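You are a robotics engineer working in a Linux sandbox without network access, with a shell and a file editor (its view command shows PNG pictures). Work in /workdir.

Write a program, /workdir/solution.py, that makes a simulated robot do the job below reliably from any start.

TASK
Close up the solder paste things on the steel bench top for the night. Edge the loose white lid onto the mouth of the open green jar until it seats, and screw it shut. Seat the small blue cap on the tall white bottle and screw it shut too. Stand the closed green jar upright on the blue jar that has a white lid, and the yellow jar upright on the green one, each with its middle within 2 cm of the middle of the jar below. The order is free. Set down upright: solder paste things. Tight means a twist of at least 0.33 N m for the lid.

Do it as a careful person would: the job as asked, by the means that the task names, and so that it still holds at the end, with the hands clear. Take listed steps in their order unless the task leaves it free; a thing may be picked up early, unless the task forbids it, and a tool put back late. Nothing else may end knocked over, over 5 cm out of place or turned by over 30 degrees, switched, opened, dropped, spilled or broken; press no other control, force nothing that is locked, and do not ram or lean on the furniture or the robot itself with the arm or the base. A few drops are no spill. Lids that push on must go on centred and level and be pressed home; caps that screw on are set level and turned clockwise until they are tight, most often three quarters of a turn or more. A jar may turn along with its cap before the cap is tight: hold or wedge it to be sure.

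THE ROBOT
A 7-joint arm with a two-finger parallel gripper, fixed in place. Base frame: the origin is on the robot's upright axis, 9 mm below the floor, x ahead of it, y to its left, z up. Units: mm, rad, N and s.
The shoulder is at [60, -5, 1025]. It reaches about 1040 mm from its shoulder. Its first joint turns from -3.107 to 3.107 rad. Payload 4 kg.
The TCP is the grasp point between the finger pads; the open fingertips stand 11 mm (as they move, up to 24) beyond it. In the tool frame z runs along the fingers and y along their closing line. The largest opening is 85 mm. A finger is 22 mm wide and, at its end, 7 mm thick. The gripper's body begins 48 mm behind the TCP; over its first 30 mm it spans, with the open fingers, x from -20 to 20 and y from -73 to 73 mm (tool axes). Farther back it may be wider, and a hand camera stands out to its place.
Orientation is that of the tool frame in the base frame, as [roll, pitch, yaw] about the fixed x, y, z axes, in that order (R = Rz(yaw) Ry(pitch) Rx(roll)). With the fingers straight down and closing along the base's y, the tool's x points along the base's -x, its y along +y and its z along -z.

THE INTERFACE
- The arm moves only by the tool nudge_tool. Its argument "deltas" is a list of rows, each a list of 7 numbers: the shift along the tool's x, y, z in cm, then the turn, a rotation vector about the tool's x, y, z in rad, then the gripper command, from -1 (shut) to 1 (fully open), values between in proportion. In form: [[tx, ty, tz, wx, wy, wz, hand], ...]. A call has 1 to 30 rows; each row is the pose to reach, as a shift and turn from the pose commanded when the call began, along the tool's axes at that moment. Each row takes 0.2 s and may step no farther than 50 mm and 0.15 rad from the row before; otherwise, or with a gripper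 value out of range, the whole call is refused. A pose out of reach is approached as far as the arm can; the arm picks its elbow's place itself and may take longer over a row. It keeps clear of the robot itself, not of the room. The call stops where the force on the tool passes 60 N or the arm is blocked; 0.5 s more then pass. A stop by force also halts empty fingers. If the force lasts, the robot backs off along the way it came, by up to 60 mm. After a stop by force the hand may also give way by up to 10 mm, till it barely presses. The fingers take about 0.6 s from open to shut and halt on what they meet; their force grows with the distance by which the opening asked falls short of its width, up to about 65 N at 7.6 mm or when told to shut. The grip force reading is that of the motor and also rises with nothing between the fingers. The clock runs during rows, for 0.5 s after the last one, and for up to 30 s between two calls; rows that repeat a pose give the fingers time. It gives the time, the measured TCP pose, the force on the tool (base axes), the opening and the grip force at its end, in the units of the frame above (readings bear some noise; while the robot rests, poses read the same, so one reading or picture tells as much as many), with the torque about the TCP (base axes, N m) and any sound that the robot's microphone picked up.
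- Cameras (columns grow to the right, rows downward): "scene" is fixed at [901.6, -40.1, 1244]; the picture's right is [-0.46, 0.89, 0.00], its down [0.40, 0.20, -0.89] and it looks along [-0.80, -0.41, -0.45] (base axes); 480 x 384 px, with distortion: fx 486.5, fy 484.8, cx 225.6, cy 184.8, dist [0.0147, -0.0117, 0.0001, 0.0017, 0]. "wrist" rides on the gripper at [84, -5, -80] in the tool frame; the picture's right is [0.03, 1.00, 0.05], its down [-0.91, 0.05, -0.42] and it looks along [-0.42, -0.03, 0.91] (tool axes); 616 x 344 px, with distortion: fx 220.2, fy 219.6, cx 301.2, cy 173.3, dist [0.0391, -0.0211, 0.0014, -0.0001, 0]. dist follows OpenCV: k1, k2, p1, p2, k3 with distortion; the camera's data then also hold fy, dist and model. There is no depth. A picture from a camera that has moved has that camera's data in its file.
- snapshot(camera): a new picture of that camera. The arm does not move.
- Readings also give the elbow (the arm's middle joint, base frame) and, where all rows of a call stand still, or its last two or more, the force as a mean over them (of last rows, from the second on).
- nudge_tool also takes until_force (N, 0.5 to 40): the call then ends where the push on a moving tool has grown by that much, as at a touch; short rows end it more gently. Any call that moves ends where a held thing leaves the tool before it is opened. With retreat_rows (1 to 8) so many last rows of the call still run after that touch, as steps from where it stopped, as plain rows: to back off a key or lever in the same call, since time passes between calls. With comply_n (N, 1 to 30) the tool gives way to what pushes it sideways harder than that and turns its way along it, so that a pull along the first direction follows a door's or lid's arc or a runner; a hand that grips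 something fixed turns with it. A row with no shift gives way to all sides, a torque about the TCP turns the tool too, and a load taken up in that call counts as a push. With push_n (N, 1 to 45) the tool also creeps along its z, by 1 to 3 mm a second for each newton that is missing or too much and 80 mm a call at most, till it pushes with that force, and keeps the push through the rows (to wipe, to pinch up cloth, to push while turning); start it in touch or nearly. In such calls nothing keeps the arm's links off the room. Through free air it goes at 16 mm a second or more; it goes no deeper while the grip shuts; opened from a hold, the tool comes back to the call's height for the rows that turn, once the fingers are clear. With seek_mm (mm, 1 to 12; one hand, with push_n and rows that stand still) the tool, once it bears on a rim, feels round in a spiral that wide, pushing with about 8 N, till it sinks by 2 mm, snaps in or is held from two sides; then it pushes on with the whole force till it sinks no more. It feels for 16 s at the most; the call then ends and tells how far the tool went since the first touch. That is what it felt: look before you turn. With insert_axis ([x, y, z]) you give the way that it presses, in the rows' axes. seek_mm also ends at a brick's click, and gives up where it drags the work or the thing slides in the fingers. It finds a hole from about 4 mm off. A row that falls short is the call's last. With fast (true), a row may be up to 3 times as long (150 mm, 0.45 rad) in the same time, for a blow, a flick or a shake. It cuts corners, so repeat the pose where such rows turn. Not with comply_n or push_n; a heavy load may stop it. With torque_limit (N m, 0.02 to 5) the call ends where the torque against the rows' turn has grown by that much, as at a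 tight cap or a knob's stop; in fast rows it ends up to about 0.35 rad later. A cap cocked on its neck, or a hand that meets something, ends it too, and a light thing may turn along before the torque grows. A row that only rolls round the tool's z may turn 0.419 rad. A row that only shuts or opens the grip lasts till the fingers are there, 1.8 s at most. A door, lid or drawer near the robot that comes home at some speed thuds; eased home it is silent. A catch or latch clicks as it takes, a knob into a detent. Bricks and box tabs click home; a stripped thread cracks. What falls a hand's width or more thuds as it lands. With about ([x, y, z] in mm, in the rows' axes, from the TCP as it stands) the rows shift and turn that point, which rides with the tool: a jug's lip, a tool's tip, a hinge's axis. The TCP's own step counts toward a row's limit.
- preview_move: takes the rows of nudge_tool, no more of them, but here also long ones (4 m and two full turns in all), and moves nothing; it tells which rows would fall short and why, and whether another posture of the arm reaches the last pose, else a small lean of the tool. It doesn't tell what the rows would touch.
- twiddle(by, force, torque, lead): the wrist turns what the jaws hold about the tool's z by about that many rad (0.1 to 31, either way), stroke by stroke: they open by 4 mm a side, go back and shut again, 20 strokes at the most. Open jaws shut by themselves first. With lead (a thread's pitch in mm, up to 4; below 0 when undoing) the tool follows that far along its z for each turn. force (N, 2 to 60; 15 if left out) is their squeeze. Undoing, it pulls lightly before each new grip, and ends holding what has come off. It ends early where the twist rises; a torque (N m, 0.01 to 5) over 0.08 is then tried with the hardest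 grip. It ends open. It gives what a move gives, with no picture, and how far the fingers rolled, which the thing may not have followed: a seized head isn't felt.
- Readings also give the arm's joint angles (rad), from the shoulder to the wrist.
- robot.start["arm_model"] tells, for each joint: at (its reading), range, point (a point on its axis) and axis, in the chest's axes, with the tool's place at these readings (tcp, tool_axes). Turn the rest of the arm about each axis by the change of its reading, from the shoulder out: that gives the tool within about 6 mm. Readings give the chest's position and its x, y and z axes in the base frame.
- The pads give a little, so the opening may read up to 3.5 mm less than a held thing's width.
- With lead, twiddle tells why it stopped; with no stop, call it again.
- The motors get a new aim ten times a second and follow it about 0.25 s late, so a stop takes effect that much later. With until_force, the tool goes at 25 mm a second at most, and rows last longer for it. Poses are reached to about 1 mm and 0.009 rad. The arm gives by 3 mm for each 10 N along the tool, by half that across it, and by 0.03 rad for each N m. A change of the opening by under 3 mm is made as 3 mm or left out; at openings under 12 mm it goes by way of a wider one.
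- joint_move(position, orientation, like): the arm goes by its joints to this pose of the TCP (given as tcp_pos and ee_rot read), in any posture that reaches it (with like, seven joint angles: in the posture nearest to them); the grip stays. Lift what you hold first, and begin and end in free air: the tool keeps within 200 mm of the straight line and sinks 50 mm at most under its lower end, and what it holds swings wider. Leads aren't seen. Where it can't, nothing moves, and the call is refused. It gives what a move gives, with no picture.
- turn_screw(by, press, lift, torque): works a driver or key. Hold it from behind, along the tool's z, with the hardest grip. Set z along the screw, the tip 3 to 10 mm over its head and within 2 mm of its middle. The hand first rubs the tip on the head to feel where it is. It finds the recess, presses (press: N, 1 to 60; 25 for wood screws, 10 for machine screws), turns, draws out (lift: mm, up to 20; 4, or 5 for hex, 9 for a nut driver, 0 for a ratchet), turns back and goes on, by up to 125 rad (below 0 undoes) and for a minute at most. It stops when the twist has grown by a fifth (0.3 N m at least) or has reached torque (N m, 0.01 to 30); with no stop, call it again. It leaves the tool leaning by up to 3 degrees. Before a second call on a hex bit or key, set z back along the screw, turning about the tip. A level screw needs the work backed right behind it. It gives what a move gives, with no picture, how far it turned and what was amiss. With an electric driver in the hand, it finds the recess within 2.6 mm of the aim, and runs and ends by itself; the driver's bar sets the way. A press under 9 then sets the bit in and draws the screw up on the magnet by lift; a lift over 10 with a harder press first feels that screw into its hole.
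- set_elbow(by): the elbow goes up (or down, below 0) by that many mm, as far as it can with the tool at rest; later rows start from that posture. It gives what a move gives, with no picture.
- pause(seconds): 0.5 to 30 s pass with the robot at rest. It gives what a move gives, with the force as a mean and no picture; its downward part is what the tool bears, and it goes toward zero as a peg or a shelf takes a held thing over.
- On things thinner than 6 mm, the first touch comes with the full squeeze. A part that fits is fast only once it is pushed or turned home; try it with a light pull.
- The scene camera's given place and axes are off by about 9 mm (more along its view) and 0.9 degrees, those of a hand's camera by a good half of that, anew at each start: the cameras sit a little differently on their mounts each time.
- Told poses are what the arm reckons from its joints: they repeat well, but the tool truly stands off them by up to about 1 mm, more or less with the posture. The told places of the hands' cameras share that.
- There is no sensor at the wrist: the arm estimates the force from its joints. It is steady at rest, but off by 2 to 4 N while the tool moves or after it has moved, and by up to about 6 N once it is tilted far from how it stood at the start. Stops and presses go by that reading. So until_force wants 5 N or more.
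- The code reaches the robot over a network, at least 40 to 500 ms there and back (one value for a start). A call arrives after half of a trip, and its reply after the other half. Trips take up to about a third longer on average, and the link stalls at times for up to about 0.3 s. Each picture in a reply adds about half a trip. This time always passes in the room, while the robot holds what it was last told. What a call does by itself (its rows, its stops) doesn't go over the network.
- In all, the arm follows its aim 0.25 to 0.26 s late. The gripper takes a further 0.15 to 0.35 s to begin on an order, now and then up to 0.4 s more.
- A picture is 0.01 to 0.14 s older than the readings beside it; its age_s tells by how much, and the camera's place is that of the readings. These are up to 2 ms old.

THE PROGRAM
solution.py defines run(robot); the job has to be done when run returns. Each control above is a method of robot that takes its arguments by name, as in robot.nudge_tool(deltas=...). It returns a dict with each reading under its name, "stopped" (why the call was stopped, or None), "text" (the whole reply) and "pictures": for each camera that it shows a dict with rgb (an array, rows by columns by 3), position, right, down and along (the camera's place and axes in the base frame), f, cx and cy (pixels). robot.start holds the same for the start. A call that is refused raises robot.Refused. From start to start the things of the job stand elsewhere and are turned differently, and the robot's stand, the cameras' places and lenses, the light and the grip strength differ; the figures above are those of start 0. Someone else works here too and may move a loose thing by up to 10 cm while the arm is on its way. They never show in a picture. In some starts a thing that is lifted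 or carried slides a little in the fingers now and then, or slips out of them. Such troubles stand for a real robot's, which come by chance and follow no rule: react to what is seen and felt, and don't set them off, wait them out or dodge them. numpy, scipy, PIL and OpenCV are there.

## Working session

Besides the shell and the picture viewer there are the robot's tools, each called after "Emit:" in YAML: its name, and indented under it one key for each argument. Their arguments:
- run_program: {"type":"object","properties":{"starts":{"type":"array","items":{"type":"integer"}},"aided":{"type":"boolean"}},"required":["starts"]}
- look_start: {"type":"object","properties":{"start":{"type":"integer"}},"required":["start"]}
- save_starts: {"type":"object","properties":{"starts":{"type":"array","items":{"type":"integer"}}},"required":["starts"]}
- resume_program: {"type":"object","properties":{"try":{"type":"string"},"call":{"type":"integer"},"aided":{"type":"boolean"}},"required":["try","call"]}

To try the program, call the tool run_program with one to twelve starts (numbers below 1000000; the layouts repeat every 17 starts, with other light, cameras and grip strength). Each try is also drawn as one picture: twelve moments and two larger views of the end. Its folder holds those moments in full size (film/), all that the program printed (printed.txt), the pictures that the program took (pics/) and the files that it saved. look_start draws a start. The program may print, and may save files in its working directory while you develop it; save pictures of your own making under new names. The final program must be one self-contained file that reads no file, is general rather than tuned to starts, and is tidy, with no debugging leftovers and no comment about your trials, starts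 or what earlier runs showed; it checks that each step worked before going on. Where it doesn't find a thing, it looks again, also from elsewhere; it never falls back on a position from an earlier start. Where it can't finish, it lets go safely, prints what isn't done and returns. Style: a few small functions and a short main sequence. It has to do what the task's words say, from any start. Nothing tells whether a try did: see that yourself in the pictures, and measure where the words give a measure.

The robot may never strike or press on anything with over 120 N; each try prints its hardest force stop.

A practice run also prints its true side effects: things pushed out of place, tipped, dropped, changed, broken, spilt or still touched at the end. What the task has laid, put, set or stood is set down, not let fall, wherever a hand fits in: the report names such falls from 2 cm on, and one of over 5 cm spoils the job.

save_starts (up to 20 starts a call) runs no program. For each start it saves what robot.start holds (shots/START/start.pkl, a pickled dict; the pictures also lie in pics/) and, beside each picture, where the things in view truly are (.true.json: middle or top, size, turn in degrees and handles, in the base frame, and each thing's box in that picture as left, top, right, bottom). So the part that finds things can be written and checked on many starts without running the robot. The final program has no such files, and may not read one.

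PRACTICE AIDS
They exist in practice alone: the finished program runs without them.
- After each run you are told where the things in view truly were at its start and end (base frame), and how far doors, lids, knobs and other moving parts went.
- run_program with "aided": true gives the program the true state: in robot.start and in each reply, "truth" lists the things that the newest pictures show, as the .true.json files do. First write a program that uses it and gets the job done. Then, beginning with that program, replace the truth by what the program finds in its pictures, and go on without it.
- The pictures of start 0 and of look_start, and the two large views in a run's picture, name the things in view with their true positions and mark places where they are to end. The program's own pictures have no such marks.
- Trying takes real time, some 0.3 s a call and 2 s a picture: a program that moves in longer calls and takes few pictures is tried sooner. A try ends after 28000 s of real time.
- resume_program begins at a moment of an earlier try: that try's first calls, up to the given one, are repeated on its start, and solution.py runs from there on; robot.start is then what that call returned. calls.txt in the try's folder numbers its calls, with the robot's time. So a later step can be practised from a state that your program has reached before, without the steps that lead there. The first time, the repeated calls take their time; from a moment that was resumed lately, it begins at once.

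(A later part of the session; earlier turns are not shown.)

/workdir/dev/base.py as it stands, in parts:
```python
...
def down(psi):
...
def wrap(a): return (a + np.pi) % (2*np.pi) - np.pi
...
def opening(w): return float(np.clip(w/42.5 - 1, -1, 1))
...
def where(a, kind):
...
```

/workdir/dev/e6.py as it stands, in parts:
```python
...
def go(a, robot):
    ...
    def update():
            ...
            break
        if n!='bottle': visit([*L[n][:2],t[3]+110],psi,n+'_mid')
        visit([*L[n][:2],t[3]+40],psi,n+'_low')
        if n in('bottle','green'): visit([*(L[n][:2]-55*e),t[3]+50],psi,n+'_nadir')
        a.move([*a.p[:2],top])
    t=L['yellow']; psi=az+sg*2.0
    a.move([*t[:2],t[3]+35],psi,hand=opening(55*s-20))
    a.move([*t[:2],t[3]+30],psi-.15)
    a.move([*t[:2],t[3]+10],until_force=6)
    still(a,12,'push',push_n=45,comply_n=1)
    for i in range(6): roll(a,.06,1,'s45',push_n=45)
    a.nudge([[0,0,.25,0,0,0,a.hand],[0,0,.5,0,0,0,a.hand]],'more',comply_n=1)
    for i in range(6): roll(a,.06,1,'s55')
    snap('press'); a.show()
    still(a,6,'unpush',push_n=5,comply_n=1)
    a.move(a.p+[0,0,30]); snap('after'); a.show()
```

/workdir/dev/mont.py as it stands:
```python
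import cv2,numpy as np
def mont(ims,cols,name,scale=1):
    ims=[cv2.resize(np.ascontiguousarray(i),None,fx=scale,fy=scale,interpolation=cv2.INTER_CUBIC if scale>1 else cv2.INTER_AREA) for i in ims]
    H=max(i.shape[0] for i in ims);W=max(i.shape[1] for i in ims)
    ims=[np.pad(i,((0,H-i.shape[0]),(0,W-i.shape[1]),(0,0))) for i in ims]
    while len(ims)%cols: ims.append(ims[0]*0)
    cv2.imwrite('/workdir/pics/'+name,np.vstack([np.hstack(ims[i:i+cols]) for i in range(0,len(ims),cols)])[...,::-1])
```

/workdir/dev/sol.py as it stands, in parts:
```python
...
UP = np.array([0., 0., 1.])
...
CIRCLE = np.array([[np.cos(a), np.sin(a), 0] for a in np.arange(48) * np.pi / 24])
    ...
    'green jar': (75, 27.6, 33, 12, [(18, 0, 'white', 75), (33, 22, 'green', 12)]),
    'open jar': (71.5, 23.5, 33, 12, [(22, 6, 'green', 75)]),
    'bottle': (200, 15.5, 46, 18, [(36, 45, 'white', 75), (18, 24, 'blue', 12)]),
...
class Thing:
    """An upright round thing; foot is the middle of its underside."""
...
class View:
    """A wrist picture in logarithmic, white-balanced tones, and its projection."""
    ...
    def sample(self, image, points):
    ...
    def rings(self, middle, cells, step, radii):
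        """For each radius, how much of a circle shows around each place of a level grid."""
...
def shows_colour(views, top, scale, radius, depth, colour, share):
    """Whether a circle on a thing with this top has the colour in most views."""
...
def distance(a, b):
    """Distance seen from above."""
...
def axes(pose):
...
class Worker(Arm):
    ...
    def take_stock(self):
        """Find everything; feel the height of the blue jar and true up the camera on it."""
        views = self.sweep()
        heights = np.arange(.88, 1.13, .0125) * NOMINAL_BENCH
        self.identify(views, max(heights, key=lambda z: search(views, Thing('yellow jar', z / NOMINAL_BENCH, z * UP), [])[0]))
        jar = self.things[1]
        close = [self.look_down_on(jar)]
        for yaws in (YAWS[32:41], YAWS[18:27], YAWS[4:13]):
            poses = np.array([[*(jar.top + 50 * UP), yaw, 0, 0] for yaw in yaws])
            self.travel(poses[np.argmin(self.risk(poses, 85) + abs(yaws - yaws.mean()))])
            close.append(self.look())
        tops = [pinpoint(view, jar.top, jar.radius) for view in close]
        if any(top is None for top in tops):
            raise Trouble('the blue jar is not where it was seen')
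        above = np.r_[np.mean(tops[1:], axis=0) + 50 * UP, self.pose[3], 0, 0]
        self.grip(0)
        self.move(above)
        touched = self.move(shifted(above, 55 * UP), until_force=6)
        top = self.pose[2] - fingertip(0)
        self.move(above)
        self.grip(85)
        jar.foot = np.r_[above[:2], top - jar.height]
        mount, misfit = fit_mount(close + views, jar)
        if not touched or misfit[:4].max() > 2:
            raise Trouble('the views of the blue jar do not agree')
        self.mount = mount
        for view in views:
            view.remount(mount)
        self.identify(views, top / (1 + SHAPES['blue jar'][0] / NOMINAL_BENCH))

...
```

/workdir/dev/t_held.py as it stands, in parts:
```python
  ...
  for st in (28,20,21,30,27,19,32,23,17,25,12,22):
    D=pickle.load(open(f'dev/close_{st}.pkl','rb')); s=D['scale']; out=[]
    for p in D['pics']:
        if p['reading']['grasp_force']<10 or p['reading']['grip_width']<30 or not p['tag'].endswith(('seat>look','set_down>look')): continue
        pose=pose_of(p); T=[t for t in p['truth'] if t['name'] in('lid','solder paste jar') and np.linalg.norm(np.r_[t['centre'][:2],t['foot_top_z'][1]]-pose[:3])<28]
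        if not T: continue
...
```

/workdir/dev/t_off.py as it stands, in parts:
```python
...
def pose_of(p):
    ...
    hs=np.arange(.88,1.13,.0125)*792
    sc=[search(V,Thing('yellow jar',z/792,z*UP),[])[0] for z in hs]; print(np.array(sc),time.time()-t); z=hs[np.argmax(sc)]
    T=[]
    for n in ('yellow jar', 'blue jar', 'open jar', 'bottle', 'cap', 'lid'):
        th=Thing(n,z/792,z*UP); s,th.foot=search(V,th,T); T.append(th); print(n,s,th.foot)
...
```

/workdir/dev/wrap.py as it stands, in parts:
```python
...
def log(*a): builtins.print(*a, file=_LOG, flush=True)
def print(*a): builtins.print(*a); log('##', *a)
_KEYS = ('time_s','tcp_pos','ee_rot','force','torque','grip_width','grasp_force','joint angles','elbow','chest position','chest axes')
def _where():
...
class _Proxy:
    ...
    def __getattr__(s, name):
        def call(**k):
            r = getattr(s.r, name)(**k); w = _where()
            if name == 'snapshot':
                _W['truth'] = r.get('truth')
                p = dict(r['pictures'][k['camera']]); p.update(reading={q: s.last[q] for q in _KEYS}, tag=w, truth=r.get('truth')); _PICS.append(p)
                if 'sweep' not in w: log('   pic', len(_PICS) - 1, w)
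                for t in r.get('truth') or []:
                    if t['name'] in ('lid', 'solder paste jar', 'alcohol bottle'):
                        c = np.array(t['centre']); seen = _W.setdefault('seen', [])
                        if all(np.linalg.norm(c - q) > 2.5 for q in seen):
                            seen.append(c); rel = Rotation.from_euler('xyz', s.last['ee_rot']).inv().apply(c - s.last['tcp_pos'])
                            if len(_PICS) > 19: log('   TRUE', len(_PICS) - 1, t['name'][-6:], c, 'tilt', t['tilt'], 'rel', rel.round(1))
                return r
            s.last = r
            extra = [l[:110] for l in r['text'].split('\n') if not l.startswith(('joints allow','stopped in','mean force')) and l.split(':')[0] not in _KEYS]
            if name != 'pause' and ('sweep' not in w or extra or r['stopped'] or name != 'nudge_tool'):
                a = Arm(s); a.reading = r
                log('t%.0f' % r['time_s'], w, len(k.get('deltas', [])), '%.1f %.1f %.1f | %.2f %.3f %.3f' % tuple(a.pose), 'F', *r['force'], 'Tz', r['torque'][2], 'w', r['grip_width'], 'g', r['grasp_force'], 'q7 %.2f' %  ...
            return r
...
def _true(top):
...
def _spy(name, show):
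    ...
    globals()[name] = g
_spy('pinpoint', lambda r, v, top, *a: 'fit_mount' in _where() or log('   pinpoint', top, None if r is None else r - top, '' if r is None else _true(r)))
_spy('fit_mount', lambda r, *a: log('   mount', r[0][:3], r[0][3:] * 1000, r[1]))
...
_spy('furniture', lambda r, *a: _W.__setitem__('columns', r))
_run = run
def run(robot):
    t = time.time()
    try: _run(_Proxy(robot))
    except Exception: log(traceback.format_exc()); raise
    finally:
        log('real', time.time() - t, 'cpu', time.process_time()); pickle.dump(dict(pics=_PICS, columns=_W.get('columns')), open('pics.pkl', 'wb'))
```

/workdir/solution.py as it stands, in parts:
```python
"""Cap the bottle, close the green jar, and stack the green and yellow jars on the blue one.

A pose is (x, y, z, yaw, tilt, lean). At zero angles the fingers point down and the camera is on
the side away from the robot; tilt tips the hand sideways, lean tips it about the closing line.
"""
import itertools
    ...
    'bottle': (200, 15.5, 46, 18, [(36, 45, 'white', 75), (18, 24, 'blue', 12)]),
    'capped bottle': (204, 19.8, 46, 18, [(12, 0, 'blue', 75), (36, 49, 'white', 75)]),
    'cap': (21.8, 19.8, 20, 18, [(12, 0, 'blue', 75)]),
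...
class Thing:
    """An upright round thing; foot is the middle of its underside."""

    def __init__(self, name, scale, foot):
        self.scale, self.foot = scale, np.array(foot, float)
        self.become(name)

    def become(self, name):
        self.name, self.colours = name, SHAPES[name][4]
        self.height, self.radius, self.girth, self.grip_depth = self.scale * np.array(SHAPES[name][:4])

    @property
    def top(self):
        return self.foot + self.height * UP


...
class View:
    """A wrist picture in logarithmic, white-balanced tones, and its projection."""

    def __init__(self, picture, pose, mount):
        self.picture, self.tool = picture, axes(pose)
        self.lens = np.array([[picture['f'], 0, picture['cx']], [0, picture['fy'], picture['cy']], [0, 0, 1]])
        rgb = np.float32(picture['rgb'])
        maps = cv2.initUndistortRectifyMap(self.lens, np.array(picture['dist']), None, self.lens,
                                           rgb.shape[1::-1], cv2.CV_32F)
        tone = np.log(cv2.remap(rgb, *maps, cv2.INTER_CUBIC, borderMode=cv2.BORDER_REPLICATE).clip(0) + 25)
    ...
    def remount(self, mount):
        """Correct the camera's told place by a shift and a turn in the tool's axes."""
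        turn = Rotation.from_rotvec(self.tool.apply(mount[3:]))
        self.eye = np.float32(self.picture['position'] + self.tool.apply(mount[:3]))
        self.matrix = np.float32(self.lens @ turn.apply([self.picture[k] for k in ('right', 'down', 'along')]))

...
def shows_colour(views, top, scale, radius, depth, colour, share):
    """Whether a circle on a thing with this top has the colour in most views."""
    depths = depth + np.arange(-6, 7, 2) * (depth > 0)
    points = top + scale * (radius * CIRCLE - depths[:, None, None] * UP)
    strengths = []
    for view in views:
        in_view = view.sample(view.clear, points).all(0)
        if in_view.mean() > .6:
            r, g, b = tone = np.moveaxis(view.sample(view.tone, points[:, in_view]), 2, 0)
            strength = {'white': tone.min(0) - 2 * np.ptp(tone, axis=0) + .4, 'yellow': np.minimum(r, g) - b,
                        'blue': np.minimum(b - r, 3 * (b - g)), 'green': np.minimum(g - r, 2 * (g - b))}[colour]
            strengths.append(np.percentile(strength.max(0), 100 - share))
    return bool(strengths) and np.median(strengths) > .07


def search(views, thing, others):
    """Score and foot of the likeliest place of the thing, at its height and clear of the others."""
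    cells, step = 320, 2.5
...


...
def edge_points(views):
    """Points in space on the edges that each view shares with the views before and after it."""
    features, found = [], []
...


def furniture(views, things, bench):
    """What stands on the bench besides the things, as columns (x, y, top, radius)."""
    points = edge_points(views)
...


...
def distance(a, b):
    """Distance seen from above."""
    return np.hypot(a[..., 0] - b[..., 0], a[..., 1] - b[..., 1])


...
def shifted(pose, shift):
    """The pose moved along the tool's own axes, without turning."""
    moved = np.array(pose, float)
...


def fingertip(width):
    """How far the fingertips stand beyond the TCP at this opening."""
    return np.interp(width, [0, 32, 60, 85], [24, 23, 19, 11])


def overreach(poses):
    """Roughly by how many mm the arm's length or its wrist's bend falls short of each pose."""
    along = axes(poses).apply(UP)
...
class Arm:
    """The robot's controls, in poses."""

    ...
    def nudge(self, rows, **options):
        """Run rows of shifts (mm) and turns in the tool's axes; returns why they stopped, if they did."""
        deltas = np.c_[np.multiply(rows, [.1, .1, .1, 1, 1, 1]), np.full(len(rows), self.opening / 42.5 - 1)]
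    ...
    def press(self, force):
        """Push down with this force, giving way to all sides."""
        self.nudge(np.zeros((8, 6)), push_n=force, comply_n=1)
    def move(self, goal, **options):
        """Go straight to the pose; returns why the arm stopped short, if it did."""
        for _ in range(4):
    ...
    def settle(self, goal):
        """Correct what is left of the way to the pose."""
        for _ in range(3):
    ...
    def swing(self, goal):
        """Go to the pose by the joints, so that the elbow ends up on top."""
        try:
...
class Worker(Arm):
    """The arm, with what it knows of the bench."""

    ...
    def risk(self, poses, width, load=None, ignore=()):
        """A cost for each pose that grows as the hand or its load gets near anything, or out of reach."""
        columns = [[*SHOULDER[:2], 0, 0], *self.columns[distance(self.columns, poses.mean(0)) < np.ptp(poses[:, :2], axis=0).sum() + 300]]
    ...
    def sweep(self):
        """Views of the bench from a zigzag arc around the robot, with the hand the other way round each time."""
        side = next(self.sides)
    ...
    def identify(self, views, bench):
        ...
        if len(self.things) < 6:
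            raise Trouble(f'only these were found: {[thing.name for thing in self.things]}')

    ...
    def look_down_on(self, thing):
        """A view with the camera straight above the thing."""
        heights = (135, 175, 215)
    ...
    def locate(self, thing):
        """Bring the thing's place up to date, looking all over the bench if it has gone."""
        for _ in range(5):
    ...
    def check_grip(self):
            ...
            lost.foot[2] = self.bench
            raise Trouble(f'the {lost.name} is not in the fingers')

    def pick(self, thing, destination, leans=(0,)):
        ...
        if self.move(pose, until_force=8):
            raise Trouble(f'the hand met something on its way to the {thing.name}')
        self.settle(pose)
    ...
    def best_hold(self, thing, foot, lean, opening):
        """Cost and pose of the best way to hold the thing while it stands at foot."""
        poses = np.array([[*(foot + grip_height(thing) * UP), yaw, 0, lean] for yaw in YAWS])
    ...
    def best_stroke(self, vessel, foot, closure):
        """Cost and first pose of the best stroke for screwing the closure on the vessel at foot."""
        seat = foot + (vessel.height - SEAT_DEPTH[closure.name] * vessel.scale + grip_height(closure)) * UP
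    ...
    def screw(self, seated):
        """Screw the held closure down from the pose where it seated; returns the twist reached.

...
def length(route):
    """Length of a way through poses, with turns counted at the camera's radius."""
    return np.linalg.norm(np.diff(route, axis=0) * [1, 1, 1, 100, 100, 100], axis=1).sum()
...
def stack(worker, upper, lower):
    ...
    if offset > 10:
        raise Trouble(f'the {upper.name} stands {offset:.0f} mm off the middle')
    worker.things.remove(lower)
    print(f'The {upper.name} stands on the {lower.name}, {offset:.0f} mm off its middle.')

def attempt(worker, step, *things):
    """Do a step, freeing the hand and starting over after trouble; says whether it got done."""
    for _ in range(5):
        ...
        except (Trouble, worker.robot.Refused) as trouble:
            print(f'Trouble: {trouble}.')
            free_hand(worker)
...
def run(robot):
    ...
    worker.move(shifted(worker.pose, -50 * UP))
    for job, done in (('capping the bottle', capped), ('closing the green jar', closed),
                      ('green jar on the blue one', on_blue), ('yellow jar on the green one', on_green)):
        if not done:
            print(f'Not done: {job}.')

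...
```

```bash
cd /workdir && cat > dev/t_nadir.py <<'E'
import sys; sys.path.insert(0,'dev')
from t_off import *
from mont import mont
import sol
ims=[]
for st in (28,20,21,30,27,19,32,23,17,25,12,22):
    D=pickle.load(open(f'dev/close_{st}.pkl','rb')); s=D['scale']; out=[]
    for p in D['pics']:
        if 'look_down_on' not in p['tag']: continue
        pose=pose_of(p); v=View(p,pose,D['mount'])
        T=[t for t in p['truth'] if t['name'] in('lid','solder paste jar','alcohol bottle') and distance(np.array(t['centre']),v.eye)<15 and t['tilt']<5]
        if not T: continue
        t=max(T,key=lambda t:t['foot_top_z'][1]); true=np.r_[t['centre'][:2],t['foot_top_z'][1]]
        if t['name']=='solder paste jar' and p['truth'].index(t)>0: true[2]+=3.5; name='lid'
        else: name='bottle' if t['name'][0]=='a' else 'open jar' if t['name']!='lid' else 'cap' if t['size'][2]>18 else 'lid'
        th=Thing(name,s,[0,0,0]); radii=th.radius+np.arange(-2.4,2.5,.4)
        sc=v.rings(true,130,.4,radii)[:,85:176,85:176]; c,r=cv2.minMaxLoc((sc.clip(0)**2).sum(0))[3]
        top=true+.4*np.array([c-45,r-45,0]); ok=shows_colour([v],top,s,*th.colours[0]); vis=v.sample(v.clear,(top+th.radius*CIRCLE)[None]).mean()
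        out.append('%s%.2f/%+.1f%s'%(name[0],sc[:,r,c].max(),radii[sc[:,r,c].argmax()]-th.radius,('' if ok else '!C')+('' if vis>.95 else 'v%.1f'%vis)))
        if not ok or sc[:,r,c].max()<.42: ims.append(p['rgb'][:172,154:462]); out[-1]+='#'
    print(st,np.degrees(np.arccos(-p['along'][2])).round(),*out[:13])
mont(ims,4,'nad.png',1)
E
python3 dev/t_nadir.py
```

```text
28 30.0 c0.70/+0.0 b0.55/-2.4 c0.72/+0.0 c0.70/+0.0 c0.71/+0.0 c0.69/+0.0 o0.60/-0.4 o0.60/-1.6 o0.52/-1.2 o0.56/+1.2 o0.61/-1.6
20 23.0 c0.61/+0.0 b0.62/-0.4 c0.35/+2.0# c0.61/+0.0 b0.58/-2.4 o0.63/-1.2 l0.59/+0.4 o0.58/-1.2 l0.64/+0.0 l0.65/+0.0 l0.64/+0.4 l0.64/+0.0 l0.61/+0.0
21 26.0 c0.72/+0.0 b0.70/-2.0 o0.70/-2.0 l0.63/+0.4 o0.66/+1.6 l0.66/+0.4 l0.76/+0.4 l0.64/+0.4 l0.75/+0.4 l0.77/+0.4 l0.72/+0.4
30 29.0 c0.58/-0.4 b0.45/+0.4 b0.55/-0.8 b0.57/-0.8 o0.57/-1.2 l0.45/+0.0v0.9 o0.51/-1.6 l0.41/+0.0v0.9# l0.44/-0.4v0.9 l0.55/+0.0 l0.45/+0.0v0.9 l0.44/-0.4v0.9 l0.58/+0.0
27 22.0 c0.40/+2.0# b0.45/+0.0 l0.60/-0.4 o0.66/-1.6 l0.65/-0.4 l0.71/+0.0 l0.67/-0.4 l0.69/-0.4 l0.63/-0.4 l0.67/-0.4 l0.68/-0.4 l0.68/-0.4 l0.61/-0.4
19 25.0 b0.76/-2.4 c0.71/+0.0 b0.75/-2.4 l0.66/+0.0 o0.51/+1.2 l0.75/+0.4 l0.74/+0.4 l0.74/+0.4 l0.75/+0.4 l0.75/+0.4 l0.73/+0.0
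32 26.0 c0.69/+0.0 b0.70/-0.4 c0.69/+0.0 b0.68/-0.4 o0.69/-1.2 l0.61/+0.4 o0.65/-1.2 l0.66/+0.4 l0.75/+0.4 l0.66/+0.4 l0.73/+0.4 l0.54/+0.4 l0.77/+0.4
23 27.0 c0.64/+0.0 b0.59/-0.4 o0.61/-1.6 l0.60/+0.0 o0.58/-1.6 l0.64/+0.0
17 25.0 c0.61/-0.4 b0.64/-2.4 c0.68/-0.4 b0.67/-2.4 c0.68/-0.4 b0.68/-2.4 o0.58/-1.6 o0.63/-2.4 o0.63/-2.4 o0.60/-1.2 o0.62/-1.6 l0.58/-0.4 o0.53/+0.8
25 22.0 c0.57/+0.0 b0.55/-2.4 o0.44/+0.0 l0.58/+0.0 o0.46/+0.0 l0.63/+0.0 l0.63/+0.0 l0.65/+0.0 l0.62/+0.0 l0.67/+0.0 l0.65/+0.0
12 27.0 c0.69/+0.0 b0.66/-0.4 l0.64/+0.0 o0.67/-1.2
22 27.0 c0.70/+0.0 b0.70/-2.4 o0.66/-1.2 o0.65/-1.2 l0.60/-0.4 o0.51/-0.4 l0.68/+0.0 l0.71/+0.0 l0.70/+0.0 l0.71/+0.0 l0.71/+0.0 l0.72/+0.0 l0.72/+0.0
```

View /workdir/pics/nad.png

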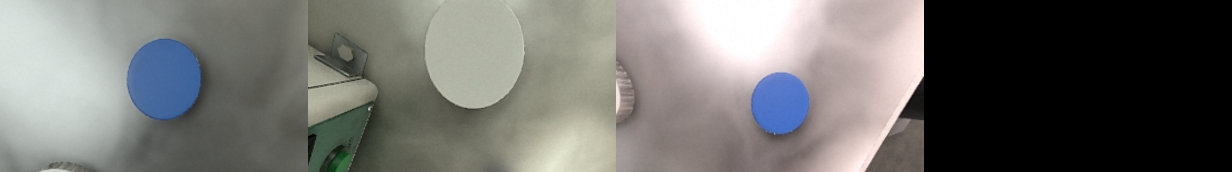

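```bash
cd /workdir && cat > dev/t_pin.py <<'E'
import sys; sys.path.insert(0,'dev')
from t_off import *
def rings(self, middle, cells, step, radii, win, eps):
    plane = self.matrix @ np.c_[[step, 0, 0], [0, step, 0], middle - self.eye - cells * step * (1 - UP)]
    warp = dict(M=plane, dsize=(2 * cells + 1,) * 2, flags=cv2.WARP_INVERSE_MAP | cv2.INTER_CUBIC)
    tone = cv2.warpPerspective(self.tone, borderMode=cv2.BORDER_REPLICATE, **warp)
    gx, gy = (cv2.Sobel(tone, -1, *order, scale=1 / 8) for order in ((1, 0), (0, 1)))
    xx, yy, xy = (cv2.transform(a, np.ones((1, 3))) for a in (gx * gx, gy * gy, gx * gy))
    weight = cv2.warpPerspective(self.clear, **warp) / (cv2.dilate(xx + yy, None, iterations=int(win / step)) + eps * step)
    y, x = step * (np.indices((2 * int(max(radii) / step) + 7,) * 2) - int(max(radii) / step) - 3)
    kernels = [np.exp(2j * np.arctan2(y, x) - ((np.hypot(x, y) - r) / step) ** 2) for r in radii]
    return np.array([(cv2.filter2D((xx - yy) * weight, -1, k.real) + cv2.filter2D(2 * xy * weight, -1, k.imag)) / abs(k).sum() for k in kernels], np.float32)
VAR=[(1.2,4e-5,2),(2.4,4e-5,2),(2.4,4e-5,4),(4,4e-5,2),(4,4e-5,4),(2.4,4e-4,4)]
R={}
for st in (28,20,21,30,27,19,32,23,17,25,12,22):
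    D=pickle.load(open(f'dev/close_{st}.pkl','rb')); s=D['scale']; out=[]
    for p in D['pics']:
        hover=p['tag'].endswith('pick>look') and p['reading']['grasp_force']<5
        if 'look_down_on' not in p['tag'] and not hover: continue
        pose=pose_of(p); v=View(p,pose,D['mount'])
        T=[t for t in p['truth'] if t['name'] in('lid','solder paste jar','alcohol bottle') and distance(np.array(t['centre']),pose if hover else v.eye)<15 and t['tilt']<5]
        if not T: continue
        t=max(T,key=lambda t:t['foot_top_z'][1]); true=np.r_[t['centre'][:2],t['foot_top_z'][1]]
        if t['name']=='solder paste jar' and p['truth'].index(t)>0: true[2]+=3.5; name='lid'
        else: name='bottle' if t['name'][0]=='a' else 'open jar' if t['name']!='lid' else 'cap' if t['size'][2]>18 else 'lid'
        th=Thing(name,s,[0,0,0]); radii=th.radius+np.arange(-2.8,2.5,.4); row=[]
        for win,eps,pw in VAR:
            sc=rings(v,true,130,.4,radii,win,eps)[:,85:176,85:176]; c,r=cv2.minMaxLoc((sc.clip(0)**pw).sum(0))[3]
            far=rings(v,true+axes(pose).apply([-30,60,0]),130,.4,radii,win,eps)[:,85:176,85:176].max() if (win,eps,pw) in VAR[1::2] else 0
            row.append([.4*np.hypot(c-45,r-45),sc[:,r,c].max(),far])
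        R.setdefault((name,hover),[]).append(row)
for k in sorted(R):
    a=np.array(R[k]); print(k,len(a),'rms',np.sqrt((a[...,0]**2).mean(0)),'max',a[...,0].max(0),'minscore',a[...,1].min(0),'false',np.percentile(a[:,1::2,2],90,axis=0))
E
time python3 dev/t_pin.py
```

```text
('bottle', False) 19 rms [0.74 0.73 0.74 0.7  0.75 0.74] max [1.26 1.26 1.26 1.26 1.26 1.26] minscore [0.55 0.42 0.42 0.36 0.36 0.42] false [0.25 0.2  0.25]
('bottle', True) 1 rms [0.   0.   0.   2.04 2.04 0.  ] max [0.   0.   0.   2.04 2.04 0.  ] minscore [0.76 0.57 0.57 0.39 0.39 0.56] false [0.11 0.1  0.11]
('cap', False) 21 rms [1.06 0.66 0.66 0.66 0.66 0.66] max [3.2  1.13 1.13 1.13 1.13 1.13] minscore [0.35 0.49 0.49 0.41 0.41 0.49] false [0.14 0.11 0.14]
('cap', True) 20 rms [0.84 0.84 0.84 0.83 0.83 0.84] max [1.44 1.44 1.44 1.44 1.44 1.44] minscore [0.58 0.51 0.51 0.41 0.41 0.5 ] false [0.13 0.13 0.13]
('lid', False) 100 rms [0.6  0.6  0.6  0.59 0.6  0.6 ] max [1.44 1.44 1.44 1.44 1.44 1.44] minscore [0.41 0.37 0.37 0.33 0.33 0.37] false [0.17 0.13 0.16]
('lid', True) 35 rms [0.85 2.54 2.62 2.58 2.63 2.62] max [ 2.26 14.14 14.69 14.14 14.69 14.69] minscore [0.33 0.25 0.27 0.19 0.21 0.27] false [0.14 0.11 0.13]
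('open jar', False) 29 rms [1.33 1.51 1.13 1.44 1.08 1.13] max [2.91 2.88 2.26 2.83 2.04 2.26] minscore [0.43 0.33 0.38 0.26 0.26 0.38] false [0.15 0.13 0.13]
('open jar', True) 14 rms [0.89 0.91 0.89 0.89 0.89 0.89] max [1.65 1.65 1.65 1.65 1.65 1.65] minscore [0.61 0.54 0.54 0.41 0.41 0.53] false [0.13 0.11 0.13]
real	4m28.993s
user	4m26.501s
sys	0m0.624s
```

```bash
cd /workdir && cat > dev/t_pin2.py <<'E'
import sys; sys.path.insert(0,'dev')
exec(open('dev/t_pin.py').read().split('VAR=')[0])
from mont import mont
ims=[];R={}
for st in (28,20,21,30,27,19,32,23,17,25,12,22):
    D=pickle.load(open(f'dev/close_{st}.pkl','rb')); s=D['scale']; done=set()
    for p in D['pics']:
        if 'look_down_on' not in p['tag']: continue
        pose=pose_of(p); v=View(p,pose,D['mount'])
        T=[t for t in p['truth'] if t['name'] in('lid','solder paste jar','alcohol bottle') and distance(np.array(t['centre']),v.eye)<15 and t['tilt']<5]
        if not T: continue
        t=max(T,key=lambda t:t['foot_top_z'][1]); true=np.r_[t['centre'][:2],t['foot_top_z'][1]]
        if t['name']=='lid' or t['name']=='solder paste jar' and p['truth'].index(t)>0: continue
        name='bottle' if t['name'][0]=='a' else 'open jar'
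        th=Thing(name,s,[0,0,0]); dr=np.arange(-3.2,7,.4); sc=rings(v,true,130,.4,th.radius+dr,2.4,4e-5)[:,85:176,85:176]; row=[]
        for lo,hi,pw in ((-3,2.5,4),(-3,7,4),(-3,7,2),(-3,7,8),(3,7,4),(-3,1,4)):
            c,r=cv2.minMaxLoc((sc[(dr>lo)&(dr<hi)].clip(0)**pw).sum(0))[3]; row.append(.4*np.hypot(c-45,r-45))
        R.setdefault(name,[]).append(row)
        if name not in done:
            done.add(name); g=np.indices((150,150)).transpose(2,1,0)*.5-37.5
            pts=true+np.dstack([g,np.zeros((150,150))]); ims.append(np.uint8((np.exp(v.sample(v.tone,pts))*130-25).clip(0,255)))
for k in R: a=np.array(R[k]); print(k,len(a),np.sqrt((a**2).mean(0)),a.max(0))
mont(ims,8,'nad.png',1.2)
E
time python3 dev/t_pin2.py
```

```text
bottle 19 [0.74 0.74 0.73 0.73 9.77 0.74] [ 1.26  1.26  1.26  1.26 12.17  1.26]
open jar 29 [1.13 0.95 1.04 0.99 2.84 1.1 ] [2.26 2.26 2.26 2.26 7.3  2.43]
real	0m17.310s
user	0m15.528s
sys	0m0.936s
```

View /workdir/pics/nad.png

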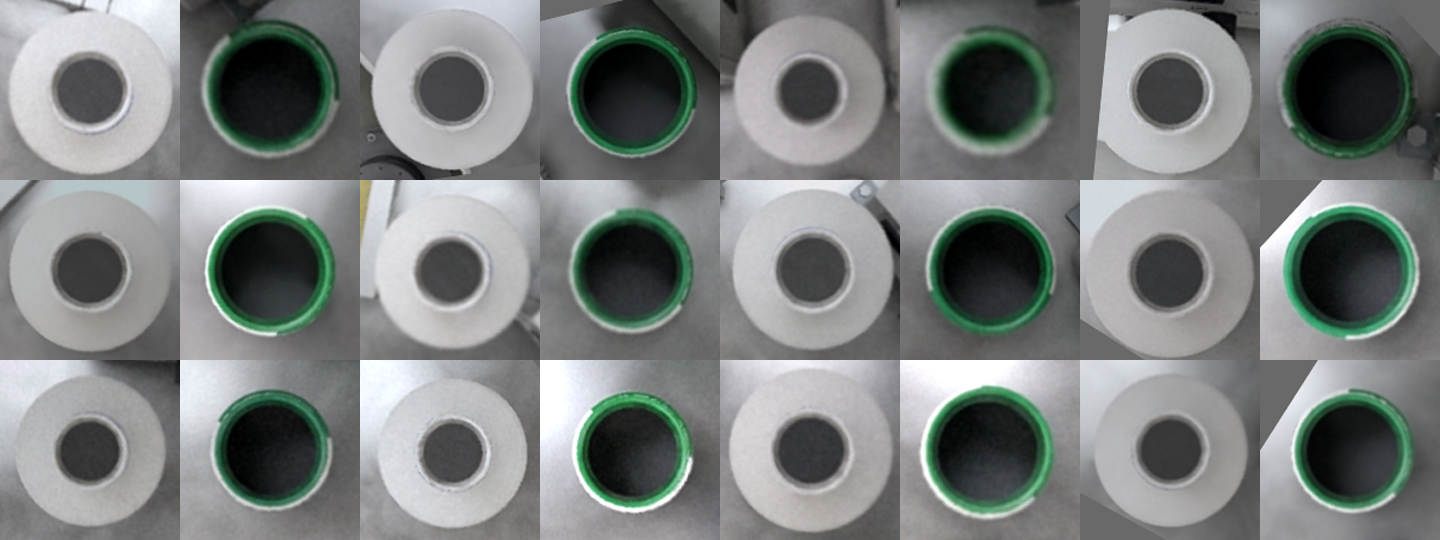

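```bash
cd /workdir && cp dev/sol.py dev/sol_v2.py && cat > dev/sol.py <<'E'
"""Cap the bottle, close the green jar, and stack the green and yellow jars on the blue one.

A pose is (x, y, z, yaw, tilt, lean). At zero angles the fingers point down and the camera is on
the side away from the robot; tilt tips the hand sideways, lean tips it about the closing line.
"""
import itertools

import cv2
import numpy as np
from scipy.optimize import least_squares
from scipy.spatial import cKDTree
from scipy.spatial.transform import Rotation

SHOULDER = np.array([60., -5., 1025.])
UPPER_ARM, FOREARM, HAND_LENGTH, REACH = 421, 314, 310, 720
FINGERS_DOWN = Rotation.from_euler('x', np.pi)
FINGER = np.array([[13, 38, 14], [13, 53, 14], [-13, 38, 14], [22, 78, -40], [22, 35, -48], [-22, 10, -48]])
UP = np.array([0., 0., 1.])
CIRCLE = np.array([[np.cos(a), np.sin(a), 0] for a in np.arange(48) * np.pi / 24])
YAWS = np.linspace(-2.75, 2.75, 45)
LEANS = (0, .15, -.15, .3, -.3, .45, -.45)
NOMINAL_BENCH = 792     # all sizes scale with the bench's height
MARGIN = 25             # room wanted around the hand
STROKE = 1.5            # turn between two grips on a lid or cap
TIGHT = .33

# Height, radius of the top, radius of the body, radius and depth of the grip, and the colours of
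# some circles on the thing, as (radius, depth under the top, colour, percentage that shows it).
SHAPES = {
    'yellow jar': (75, 27.6, 33, 32.6, 40, [(18, 0, 'white', 75), (33, 22, 'yellow', 12)]),
    'blue jar': (75, 27.6, 33, 32.6, 40, [(18, 0, 'white', 75), (33, 22, 'blue', 12)]),
    'green jar': (75, 27.6, 33, 32.6, 40, [(18, 0, 'white', 75), (33, 22, 'green', 12)]),
    'open jar': (71.5, 23.5, 33, 24, 12, [(22, 6, 'green', 75)]),
    'bottle': (200, 15.5, 46, 16, 18, [(36, 45, 'white', 75), (18, 24, 'blue', 12)]),
    'capped bottle': (204, 19.8, 46, 19.8, 18, [(12, 0, 'blue', 75), (36, 49, 'white', 75)]),
    'cap': (21.8, 19.8, 20, 19.8, 18, [(12, 0, 'blue', 75)]),
    'lid': (14.8, 27.6, 28, 27.6, 11.5, [(18, 0, 'white', 75)]),
}
SEAT_DEPTH = {'lid': 8, 'cap': 15}
CLOSED = {'open jar': 'green jar', 'bottle': 'capped bottle'}


class Trouble(Exception):
    """A step did not work out, and may be tried again."""


class DeadEnd(Trouble):
    """Trying again will not help."""


class Thing:
    """An upright round thing; foot is the middle of its underside."""

    def __init__(self, name, bench):
        self.scale, self.foot = bench / NOMINAL_BENCH, bench * UP
        self.become(name)

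    def become(self, name):
        self.name, (*sizes, self.colours) = name, SHAPES[name]
        self.height, self.radius, self.girth, self.waist, self.grip_depth = self.scale * np.array(sizes)
        self.grip_height = self.height - self.grip_depth + fingertip(2 * self.waist)

    @property
    def top(self):
        return self.foot + self.height * UP


# ---------------------------------------------------------------- seeing

class View:
    """A wrist picture in logarithmic, white-balanced tones, and its projection."""

    def __init__(self, picture, pose, mount):
        self.picture, self.tool = picture, axes(pose)
        self.lens = np.array([[picture['f'], 0, picture['cx']], [0, picture['fy'], picture['cy']], [0, 0, 1]])
        rgb = np.float32(picture['rgb'])
        maps = cv2.initUndistortRectifyMap(self.lens, np.array(picture['dist']), None, self.lens,
                                           rgb.shape[1::-1], cv2.CV_32F)
        tone = np.log(cv2.remap(rgb, *maps, cv2.INTER_CUBIC, borderMode=cv2.BORDER_REPLICATE).clip(0) + 25)
        self.tone = tone - np.median(tone - tone.mean(2, keepdims=True), (0, 1)) - np.median(tone)
        self.remount(mount)
        self.clear = np.ones(rgb.shape[:2], np.uint8)
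        for side in (-1, 1):
            outline = self.pixel(pose[:3] + self.tool.apply(FINGER * [1, side, 1]))
            cv2.fillConvexPoly(self.clear, cv2.convexHull(np.int32(outline)), 0)

    def remount(self, mount):
        """Correct the camera's told place by a shift and a turn in the tool's axes."""
        turn = Rotation.from_rotvec(self.tool.apply(mount[3:]))
        self.eye = np.float32(self.picture['position'] + self.tool.apply(mount[:3]))
        self.matrix = np.float32(self.lens @ turn.apply([self.picture[k] for k in ('right', 'down', 'along')]))

    def pixel(self, points):
        ray = (points - self.eye) @ self.matrix.T
        return np.float32(ray[..., :2] / np.maximum(ray[..., 2:], .01))

    def sample(self, image, points):
        return cv2.remap(image, self.pixel(points), None, cv2.INTER_LINEAR)

    def rings(self, middle, reach, step, radii):
        """For each radius, how much of a circle shows around each place of a level grid about middle."""
        border = int(max(radii) / step) + 3
        cells = round(reach / step) + border
        plane = self.matrix @ np.c_[[step, 0, 0], [0, step, 0], middle - self.eye - cells * step * (1 - UP)]
        warp = dict(M=plane, dsize=(2 * cells + 1,) * 2, flags=cv2.WARP_INVERSE_MAP | cv2.INTER_CUBIC)
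        tone = cv2.warpPerspective(self.tone, borderMode=cv2.BORDER_REPLICATE, **warp)
        gx, gy = (cv2.Sobel(tone, -1, *order, scale=1 / 8) for order in ((1, 0), (0, 1)))
        xx, yy, xy = (cv2.transform(a, np.ones((1, 3))) for a in (gx * gx, gy * gy, gx * gy))
        contrast = cv2.dilate(xx + yy, None, iterations=int(1.7 / step)) + 4e-5 * step
        weight = cv2.warpPerspective(self.clear, **warp) / contrast
        y, x = step * (np.indices((2 * border + 1,) * 2) - border)
        kernels = [np.exp(2j * np.arctan2(y, x) - ((np.hypot(x, y) - r) / step) ** 2) for r in radii]
        scores = [(cv2.filter2D((xx - yy) * weight, -1, k.real) + cv2.filter2D(2 * xy * weight, -1, k.imag))
                  / abs(k).sum() for k in kernels]
        return np.float32(scores)[:, border:-border, border:-border]


def peak(scores, step):
    """The best score of a grid, its cell, and its offset from the grid's middle."""
    _, score, _, cell = cv2.minMaxLoc(scores)
    return score, cell, step * np.r_[np.subtract(cell, len(scores) // 2), 0]


def strength(tone, colour):
    """How strongly each tone has the colour."""
    r, g, b = np.moveaxis(tone, -1, 0)
    return {'white': tone.min(-1) - 2 * np.ptp(tone, axis=-1) + .4, 'yellow': np.minimum(r, g) - b,
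            'blue': np.minimum(b - r, 3 * (b - g)), 'green': np.minimum(g - r, 2 * (g - b))}[colour]


def shows_colour(views, top, scale, radius, depth, colour, share):
    """Whether a circle on a thing with this top has the colour in most views."""
    depths = depth + np.arange(-6, 7, 2) * (depth > 0)
    points = top + scale * (radius * CIRCLE - depths[:, None, None] * UP)
    strengths = []
    for view in views:
        in_view = view.sample(view.clear, points).all(0)
        if in_view.mean() > .6:
            around = strength(view.sample(view.tone, points[:, in_view]), colour).max(0)
            strengths.append(np.percentile(around, 100 - share))
    return bool(strengths) and np.median(strengths) > .07


def search(views, thing, others):
    """Score and foot of the likeliest place of the thing, at its height and clear of the others."""
    middle, step = np.r_[SHOULDER[:2], thing.top[2]], 2.5
    scores = [cv2.dilate(view.rings(middle, 800, step, [thing.radius])[0], None) for view in views]
    scores = cv2.blur(np.sort(scores, axis=0)[-4:].mean(0), (3, 3))
    while scores.max() > .55:
        score, cell, offset = peak(scores, step)
        cv2.circle(scores, cell, 14, 0, -1)
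        top = middle + offset
        if (all(distance(top, other.top) > other.girth + 10 for other in others)
                and all(shows_colour(views, top, thing.scale, *circle) for circle in thing.colours)):
            return score, top - thing.height * UP
    return 0, thing.foot


def pinpoint(view, thing, reach=18):
    """The middle of the thing's top rim, or None if that isn't within reach of where it is expected."""
    step = .4
    scores = view.rings(thing.top, reach, step, thing.radius + np.arange(-2.8, 3.3, step))
    _, (column, row), offset = peak((scores.clip(0) ** 4).sum(0), step)
    return thing.top + offset if scores[:, row, column].max() > .28 else None


def rim_rise(view, top, radius):
    """How far above top the rim of this radius is."""
    radii = radius + np.arange(-1, 1.1, .5)
    return max(range(-24, 25), key=lambda rise: view.rings(top + rise * UP, 1, .5, radii).max(0).mean())


def edge_points(views):
    """Points in space on the edges that each view shares with the views before and after it."""
    features, found = [], []
    for view in views:
        soft = cv2.GaussianBlur(view.tone, (0, 0), 1.2)
        grey = soft.mean(2) + 5
        layers = [grey, 2 * (soft[..., 0] - soft[..., 1]), *np.gradient(4 * grey)]
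        features.append(np.dstack(layers) * view.clear[..., None])
    depths = 1 / np.linspace(1 / 140, 1 / 900, 200, dtype=np.float32)
    for i in range(1, len(views) - 1):
        edges = cv2.Canny(*(np.int16(100 * features[i][..., k]) for k in (3, 2)), 6, 10, L2gradient=True)
        rows, columns = np.nonzero(edges * cv2.erode(views[i].clear, None, iterations=2))
        wanted = features[i][rows, columns, None]
        rays = np.float32(np.c_[columns, rows, np.ones(len(rows))]) @ np.linalg.inv(views[i].matrix).T
        points = views[i].eye + rays[:, None] * depths[:, None]
        misfit = sum(np.linalg.norm(views[j].sample(features[j], points) - wanted, axis=2) for j in (i - 1, i + 1))
        misfit /= .1 + np.linalg.norm(wanted[..., 2:], axis=2)
        best = misfit.argmin(1)
        rival = np.where(abs(np.arange(len(depths)) - best[:, None]) > 4, misfit, np.inf).min(1)
        sure = misfit.min(1) < np.minimum(1, rival / 1.5)
        found.append(points[sure, best[sure]])
    return np.vstack(found)


def furniture(views, things, bench):
    """What stands on the bench besides the things, as columns (x, y, top, radius)."""
    points = edge_points(views)
    points = points[(points[:, 2] > bench + 15) & (distance(points, SHOULDER) < 900)]
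    for thing in things:
        points = points[(distance(points, thing.top) > thing.girth + 18) | (points[:, 2] > thing.top[2] + 30)]
    points = points[cKDTree(points).query(points, 7)[0][:, -1] < 10]
    cells = np.unique(np.round(points[:, :2] / 8), axis=0) * 8
    around = cKDTree(points[:, :2]).query_ball_point(cells, 40)
    columns = [[*cell, points[near, 2].max(), 0] for cell, near in zip(cells, around) if len(near) > 25]
    return np.reshape(columns, (-1, 4))


def fit_mount(views, thing):
    """Fit the camera's error on its mount to views of a thing of known height; returns it and the misfits."""
    marks = [(view, pinpoint(view, thing)) for view in views]
    marks = [(view, view.pixel(top)) for view, top in marks if top is not None]
    usual = np.array([4, 4, 6, .008, .008, .008])

    def misfit(guess):
        for view, _ in marks:
            view.remount(usual * guess[:6])
        top = thing.top + [*guess[6:], 0]
        return np.r_[np.ravel([view.pixel(top) - pixel for view, pixel in marks]), .2 * guess[:6]]

    def slope(guess):
        return np.array([misfit(guess + .1 * e) - misfit(guess - .1 * e) for e in np.eye(8)]).T / .2

    fit = least_squares(misfit, np.zeros(8), slope, loss='soft_l1', f_scale=.5)
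    for view in views:
        view.remount(usual * fit.x[:6])
    return usual * fit.x[:6], np.abs(fit.fun[:-6]).reshape(-1, 2).max(1)


# ---------------------------------------------------------------- moving

def distance(a, b):
    """Distance seen from above."""
    return np.hypot(a[..., 0] - b[..., 0], a[..., 1] - b[..., 1])


def length(route):
    """Length of a way through poses, with turns counted at the camera's radius."""
    return np.linalg.norm(np.diff(route, axis=0) * [1, 1, 1, 100, 100, 100], axis=1).sum()


def bearing(point):
    return np.arctan2(point[..., 1] - SHOULDER[1], point[..., 0] - SHOULDER[0])


def axes(pose):
    angles = np.stack([bearing(pose) + pose[..., 3], pose[..., 4], pose[..., 5]], -1)
    return Rotation.from_euler('ZXY', angles) * FINGERS_DOWN


def shifted(pose, shift):
    """The pose moved along the tool's own axes, without turning."""
    moved = np.array(pose, float)
    moved[..., :3] += axes(pose).apply(shift)
    moved[..., 3] -= bearing(moved) - bearing(pose)
    return moved


def raised(pose, height):
    return pose + np.r_[height * UP, 0, 0, 0]


def fan(place, yaws=YAWS, lean=0):
    """Poses at one place, turned all ways."""
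    return np.array([[*place, yaw, 0, lean] for yaw in yaws])


def fingertip(width):
    """How far the fingertips stand beyond the TCP at this opening."""
    return np.interp(width, [0, 32, 60, 85], [24, 23, 19, 11])


def hand_discs(width):
    """The outline of the hand and its camera, as discs (x, y, z, radius) in the tool's axes."""
    discs = [(0, 0, -48, 45), (-40, 0, -95, 24), (80, 0, -60, 28), (0, 0, -200, 50), (0, 0, -280, 55)]
    for side in (-1, 1):
        discs += [(0, side * (width / 2 + 2), fingertip(width), 12), (0, side * (width / 2 + 14), -15, 18),
                  (62, side * 25, -150, 28)]
    return discs


def overreach(poses):
    """Roughly by how many mm the arm's length or its wrist's bend falls short of each pose."""
    along = axes(poses).apply(UP)
    wrist = poses[:, :3] - HAND_LENGTH * along - SHOULDER
    span = np.linalg.norm(wrist, axis=1)
    sag = np.arccos(np.clip((span ** 2 + FOREARM ** 2 - UPPER_ARM ** 2) / (2 * span * FOREARM), -1, 1))
    bend = np.arccos((wrist * along).sum(1) / span) - sag
    return np.maximum(span - REACH, 200 * (bend - 2)).clip(0)


class Arm:
    """The robot's controls, in poses."""

    def __init__(self, robot):
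        self.robot, self.reading, self.opening = robot, robot.start, 85

    @property
    def pose(self):
        place = np.array(self.reading['tcp_pos'], float)
        heading, tilt, lean = (Rotation.from_euler('xyz', self.reading['ee_rot']) * FINGERS_DOWN).as_euler('ZXY')
        return np.r_[place, (heading - bearing(place) + np.pi) % (2 * np.pi) - np.pi, tilt, lean]

    def nudge(self, rows, **options):
        """Run rows of shifts (mm) and turns in the tool's axes; returns why they stopped, if they did."""
        deltas = np.c_[np.multiply(rows, [.1, .1, .1, 1, 1, 1]), np.full(len(rows), self.opening / 42.5 - 1)]
        self.reading = self.robot.nudge_tool(deltas=deltas.tolist(), **options)
        return self.reading['stopped']

    def rest(self):
        self.reading = self.robot.pause(seconds=.5)
        return self.reading

    def grip(self, opening):
        self.opening = min(opening, 85)
        self.nudge(np.zeros((1, 6)))

    def press(self, force):
        """Push down with this force, giving way to all sides."""
        self.nudge(np.zeros((8, 6)), push_n=force, comply_n=1)

    def move(self, goal, **options):
        """Go straight to the pose; returns why the arm stopped short, if it did."""
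        for _ in range(4):
            start = self.pose
            count = int(np.linalg.norm((goal - start)[:3]) / 30 + abs(goal - start)[3:].sum() / .14) + 1
            path, into_tool = np.linspace(start, goal, count + 1)[1:31], axes(start).inv()
            rows = np.c_[into_tool.apply(path[:, :3] - start[:3]), (into_tool * axes(path)).as_rotvec()]
            if self.nudge(rows, **options) or count <= 30:
                break
        return self.reading['stopped']

    def settle(self, goal):
        """Correct what is left of the way to the pose."""
        for _ in range(3):
            if np.any(abs(self.pose - goal) > [.6, .6, 1, .03, .01, .01]):
                self.move(goal)
        if np.linalg.norm((self.pose - goal)[:3]) > 4:
            raise Trouble('the hand did not get to its place')

    def swing(self, goal):
        """Go to the pose by the joints, so that the elbow ends up on top."""
        posture = [float(bearing(goal)), 0, 0, 1.5, 0, 1.2, float(goal[3])]
        try:
            self.reading = self.robot.joint_move(position=goal[:3].tolist(), like=posture,
                                                 orientation=axes(goal).as_euler('xyz').tolist())
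        except self.robot.Refused:
            self.move(goal)


# ---------------------------------------------------------------- getting about the bench

class Scout(Arm):
    """The arm, with what it knows of the bench."""

    def __init__(self, robot):
        super().__init__(robot)
        self.things, self.columns, self.bench, self.homes = [], np.zeros((0, 4)), None, None
        self.held, self.hold = None, None   # what is in the fingers, and the pose in which it was taken
        self.mount, self.sides = np.zeros(6), itertools.cycle((1, -1))
        self.survey_height = min(self.pose[2] + 20, 1220)
        self.camera = axes(self.pose).inv().apply(robot.start['pictures']['wrist']['position'] - self.pose[:3])

    def look(self):
        return View(self.robot.snapshot(camera='wrist')['pictures']['wrist'], self.pose, self.mount)

    def obstacles(self, *ignored):
        """Columns (x, y, top, radius) for the furniture and the things."""
        things = [thing for thing in self.things if thing not in (self.held, *ignored)]
        return np.array([*self.columns, *([*thing.top, thing.radius] for thing in things),
                         *([*(thing.top - 15 * UP), thing.girth] for thing in things)]).reshape(-1, 4)

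    def risk(self, poses, width, *ignored):
        """A cost for each pose that grows as the hand or its load gets near anything, or out of reach."""
        columns, tool, discs = self.obstacles(*ignored), axes(poses), hand_discs(min(width, 85))
        columns = columns[distance(columns, poses.mean(0)) < np.ptp(poses[:, :2], axis=0).sum() + 300]
        if self.held and self.held not in ignored:
            discs.append((*axes(self.hold).inv().apply(-self.held.grip_height * UP), self.held.girth))
        cost = 100 * overreach(poses)
        for *offset, radius in discs:
            middle = poses[:, :3] + tool.apply(offset) - np.outer(radius * abs(poses[:, 5]), UP)
            beside = distance(middle[:, None], columns) - radius - columns[:, 3]
            gap = np.maximum(beside, middle[:, 2:] - columns[:, 2]).min(1, initial=MARGIN)
            cost += (MARGIN - gap) ** 2
        return cost

    def route(self, goal):
        """The shortest way to the pose that keeps clear: up, across, perhaps nearer the robot, and down."""
        ends, routes = np.array([self.pose, goal]), []
        inward = (SHOULDER - ends[:, :3])[:, :2] / distance(ends, SHOULDER)[:, None]
        heights = np.linspace(ends[:, 2].min(), self.survey_height, 9)
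        for height, *pulls in itertools.product(heights, (0, 50, 120), (0, 50, 120)):
            vias = np.c_[ends[:, :2] + inward * np.c_[pulls], np.maximum(ends[:, 2], height), ends[:, 3:]]
            routes.append(np.array([ends[0], *vias, goal]))
        best, lowest = None, np.inf
        for route in sorted(routes, key=length):
            if length(route) < lowest:
                legs = [np.linspace(*leg, int(length(leg) / 15) + 2)[1:] for leg in zip(route, route[1:])]
                cost = length(route) + self.risk(np.vstack(legs), self.reading['grip_width']).sum()
                best, lowest = (route, cost) if cost < lowest else (best, lowest)
        return best

    def travel(self, goal):
        """Go to the pose round the obstacles, ready to stop at a touch on the way down."""
        route = self.route(goal)
        for before, pose in zip(route, route[1:]):
            guard = {'until_force': 12} if pose[2] < before[2] - 5 else {}
            stopped = length([before, pose]) > 0 and self.move(pose, **guard)
            self.check_grip()
            if stopped:
                raise Trouble('the hand met something on its way')

    def check_grip(self):
        """If the load has gone, expect it on whatever is under the hand."""
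        if self.held and (self.reading['grasp_force'] < 4 or abs(self.reading['grip_width'] - 2 * self.held.waist) > 6):
            lost, self.held = self.held, None
            levels = [thing.top[2] - SEAT_DEPTH.get(lost.name, 0) / 2 for thing in self.things
                      if thing is not lost and distance(thing.top, self.pose) < thing.radius]
            lost.foot = np.r_[self.pose[:2], max([self.bench, *levels])]
            raise Trouble(f'the {lost.name} is not in the fingers')

    def sweep(self):
        """Views of the bench from a zigzag arc around the robot, with the hand the other way round each time."""
        side, views = next(self.sides), []
        angles = np.radians(np.arange(-120, 25, 8) + 8 * side)
        places = SHOULDER[:2] + np.resize([400, 460], (len(angles), 1)) * np.c_[np.cos(angles), np.sin(angles)]
        poses = [np.r_[place, self.survey_height, side * 1.57, -side * .45, 0] for place in places]
        if distance(self.pose, poses[0]) > distance(self.pose, poses[-1]):
            poses.reverse()
        if self.things:
            self.travel(min(poses, key=lambda pose: distance(pose, self.pose)))
        self.swing(poses[0])
        for pose in poses:
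            self.move(pose)
            self.rest()
            self.check_grip()
            views.append(self.look())
        return views

    def find_all(self, views):
        """Bring the places of the things up to date, as far as the views show them; returns those found."""
        found = []
        for thing in self.things:
            thing.foot[2] = self.bench
            if thing is not self.held:
                score, thing.foot = search(views, thing, found)
                found += [thing] if score else []
        return found

    def identify(self, views, bench):
        """Find the six things and the furniture on a bench of this height."""
        self.bench = bench
        self.things = [Thing(name, bench) for name in ('yellow jar', 'blue jar', 'open jar', 'bottle', 'cap', 'lid')]
        self.things = self.find_all(views)
        self.columns = furniture(views, self.things, bench)
        self.homes = np.array([thing.foot for thing in self.things])
        if len(self.things) < 6:
            raise Trouble(f'only these were found: {[thing.name for thing in self.things]}')

    def feel_top(self, thing, depth):
        """The height at which the shut fingers touch the thing's middle, down to this depth under its top."""
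        above = np.r_[thing.top + 50 * UP, self.pose[3], 0, 0]
        self.grip(0)
        self.move(above)
        self.move(raised(above, fingertip(0) - 50 - depth), until_force=6)
        top = self.pose[2] - fingertip(0)
        self.move(above)
        self.grip(85)
        return top

    def calibrate(self, jar, far_views):
        """Feel the height of the jar, and true up the camera on it."""
        views = [self.look_down_on(jar)]
        for yaws in (YAWS[32:41], YAWS[18:27], YAWS[4:13]):
            poses = fan(jar.top + 50 * UP, yaws)
            self.travel(poses[np.argmin(self.risk(poses, 85) + abs(yaws - yaws.mean()))])
            views.append(self.look())
        top = pinpoint(views[0], jar, 25)
        if top is None:
            raise Trouble(f'the {jar.name} is not where it was seen')
        jar.foot[:2] = top[:2]
        jar.foot[2] = self.feel_top(jar, 30) - jar.height
        for _ in range(3):
            mount, misfit = fit_mount(views + far_views, jar)
        if sum(misfit < 1) < 7 or misfit[:4].max() > 1.5:
            raise Trouble(f'the views of the {jar.name} do not agree')
        self.mount = mount

    def look_down_on(self, thing):
        """A view with the camera straight above the thing."""
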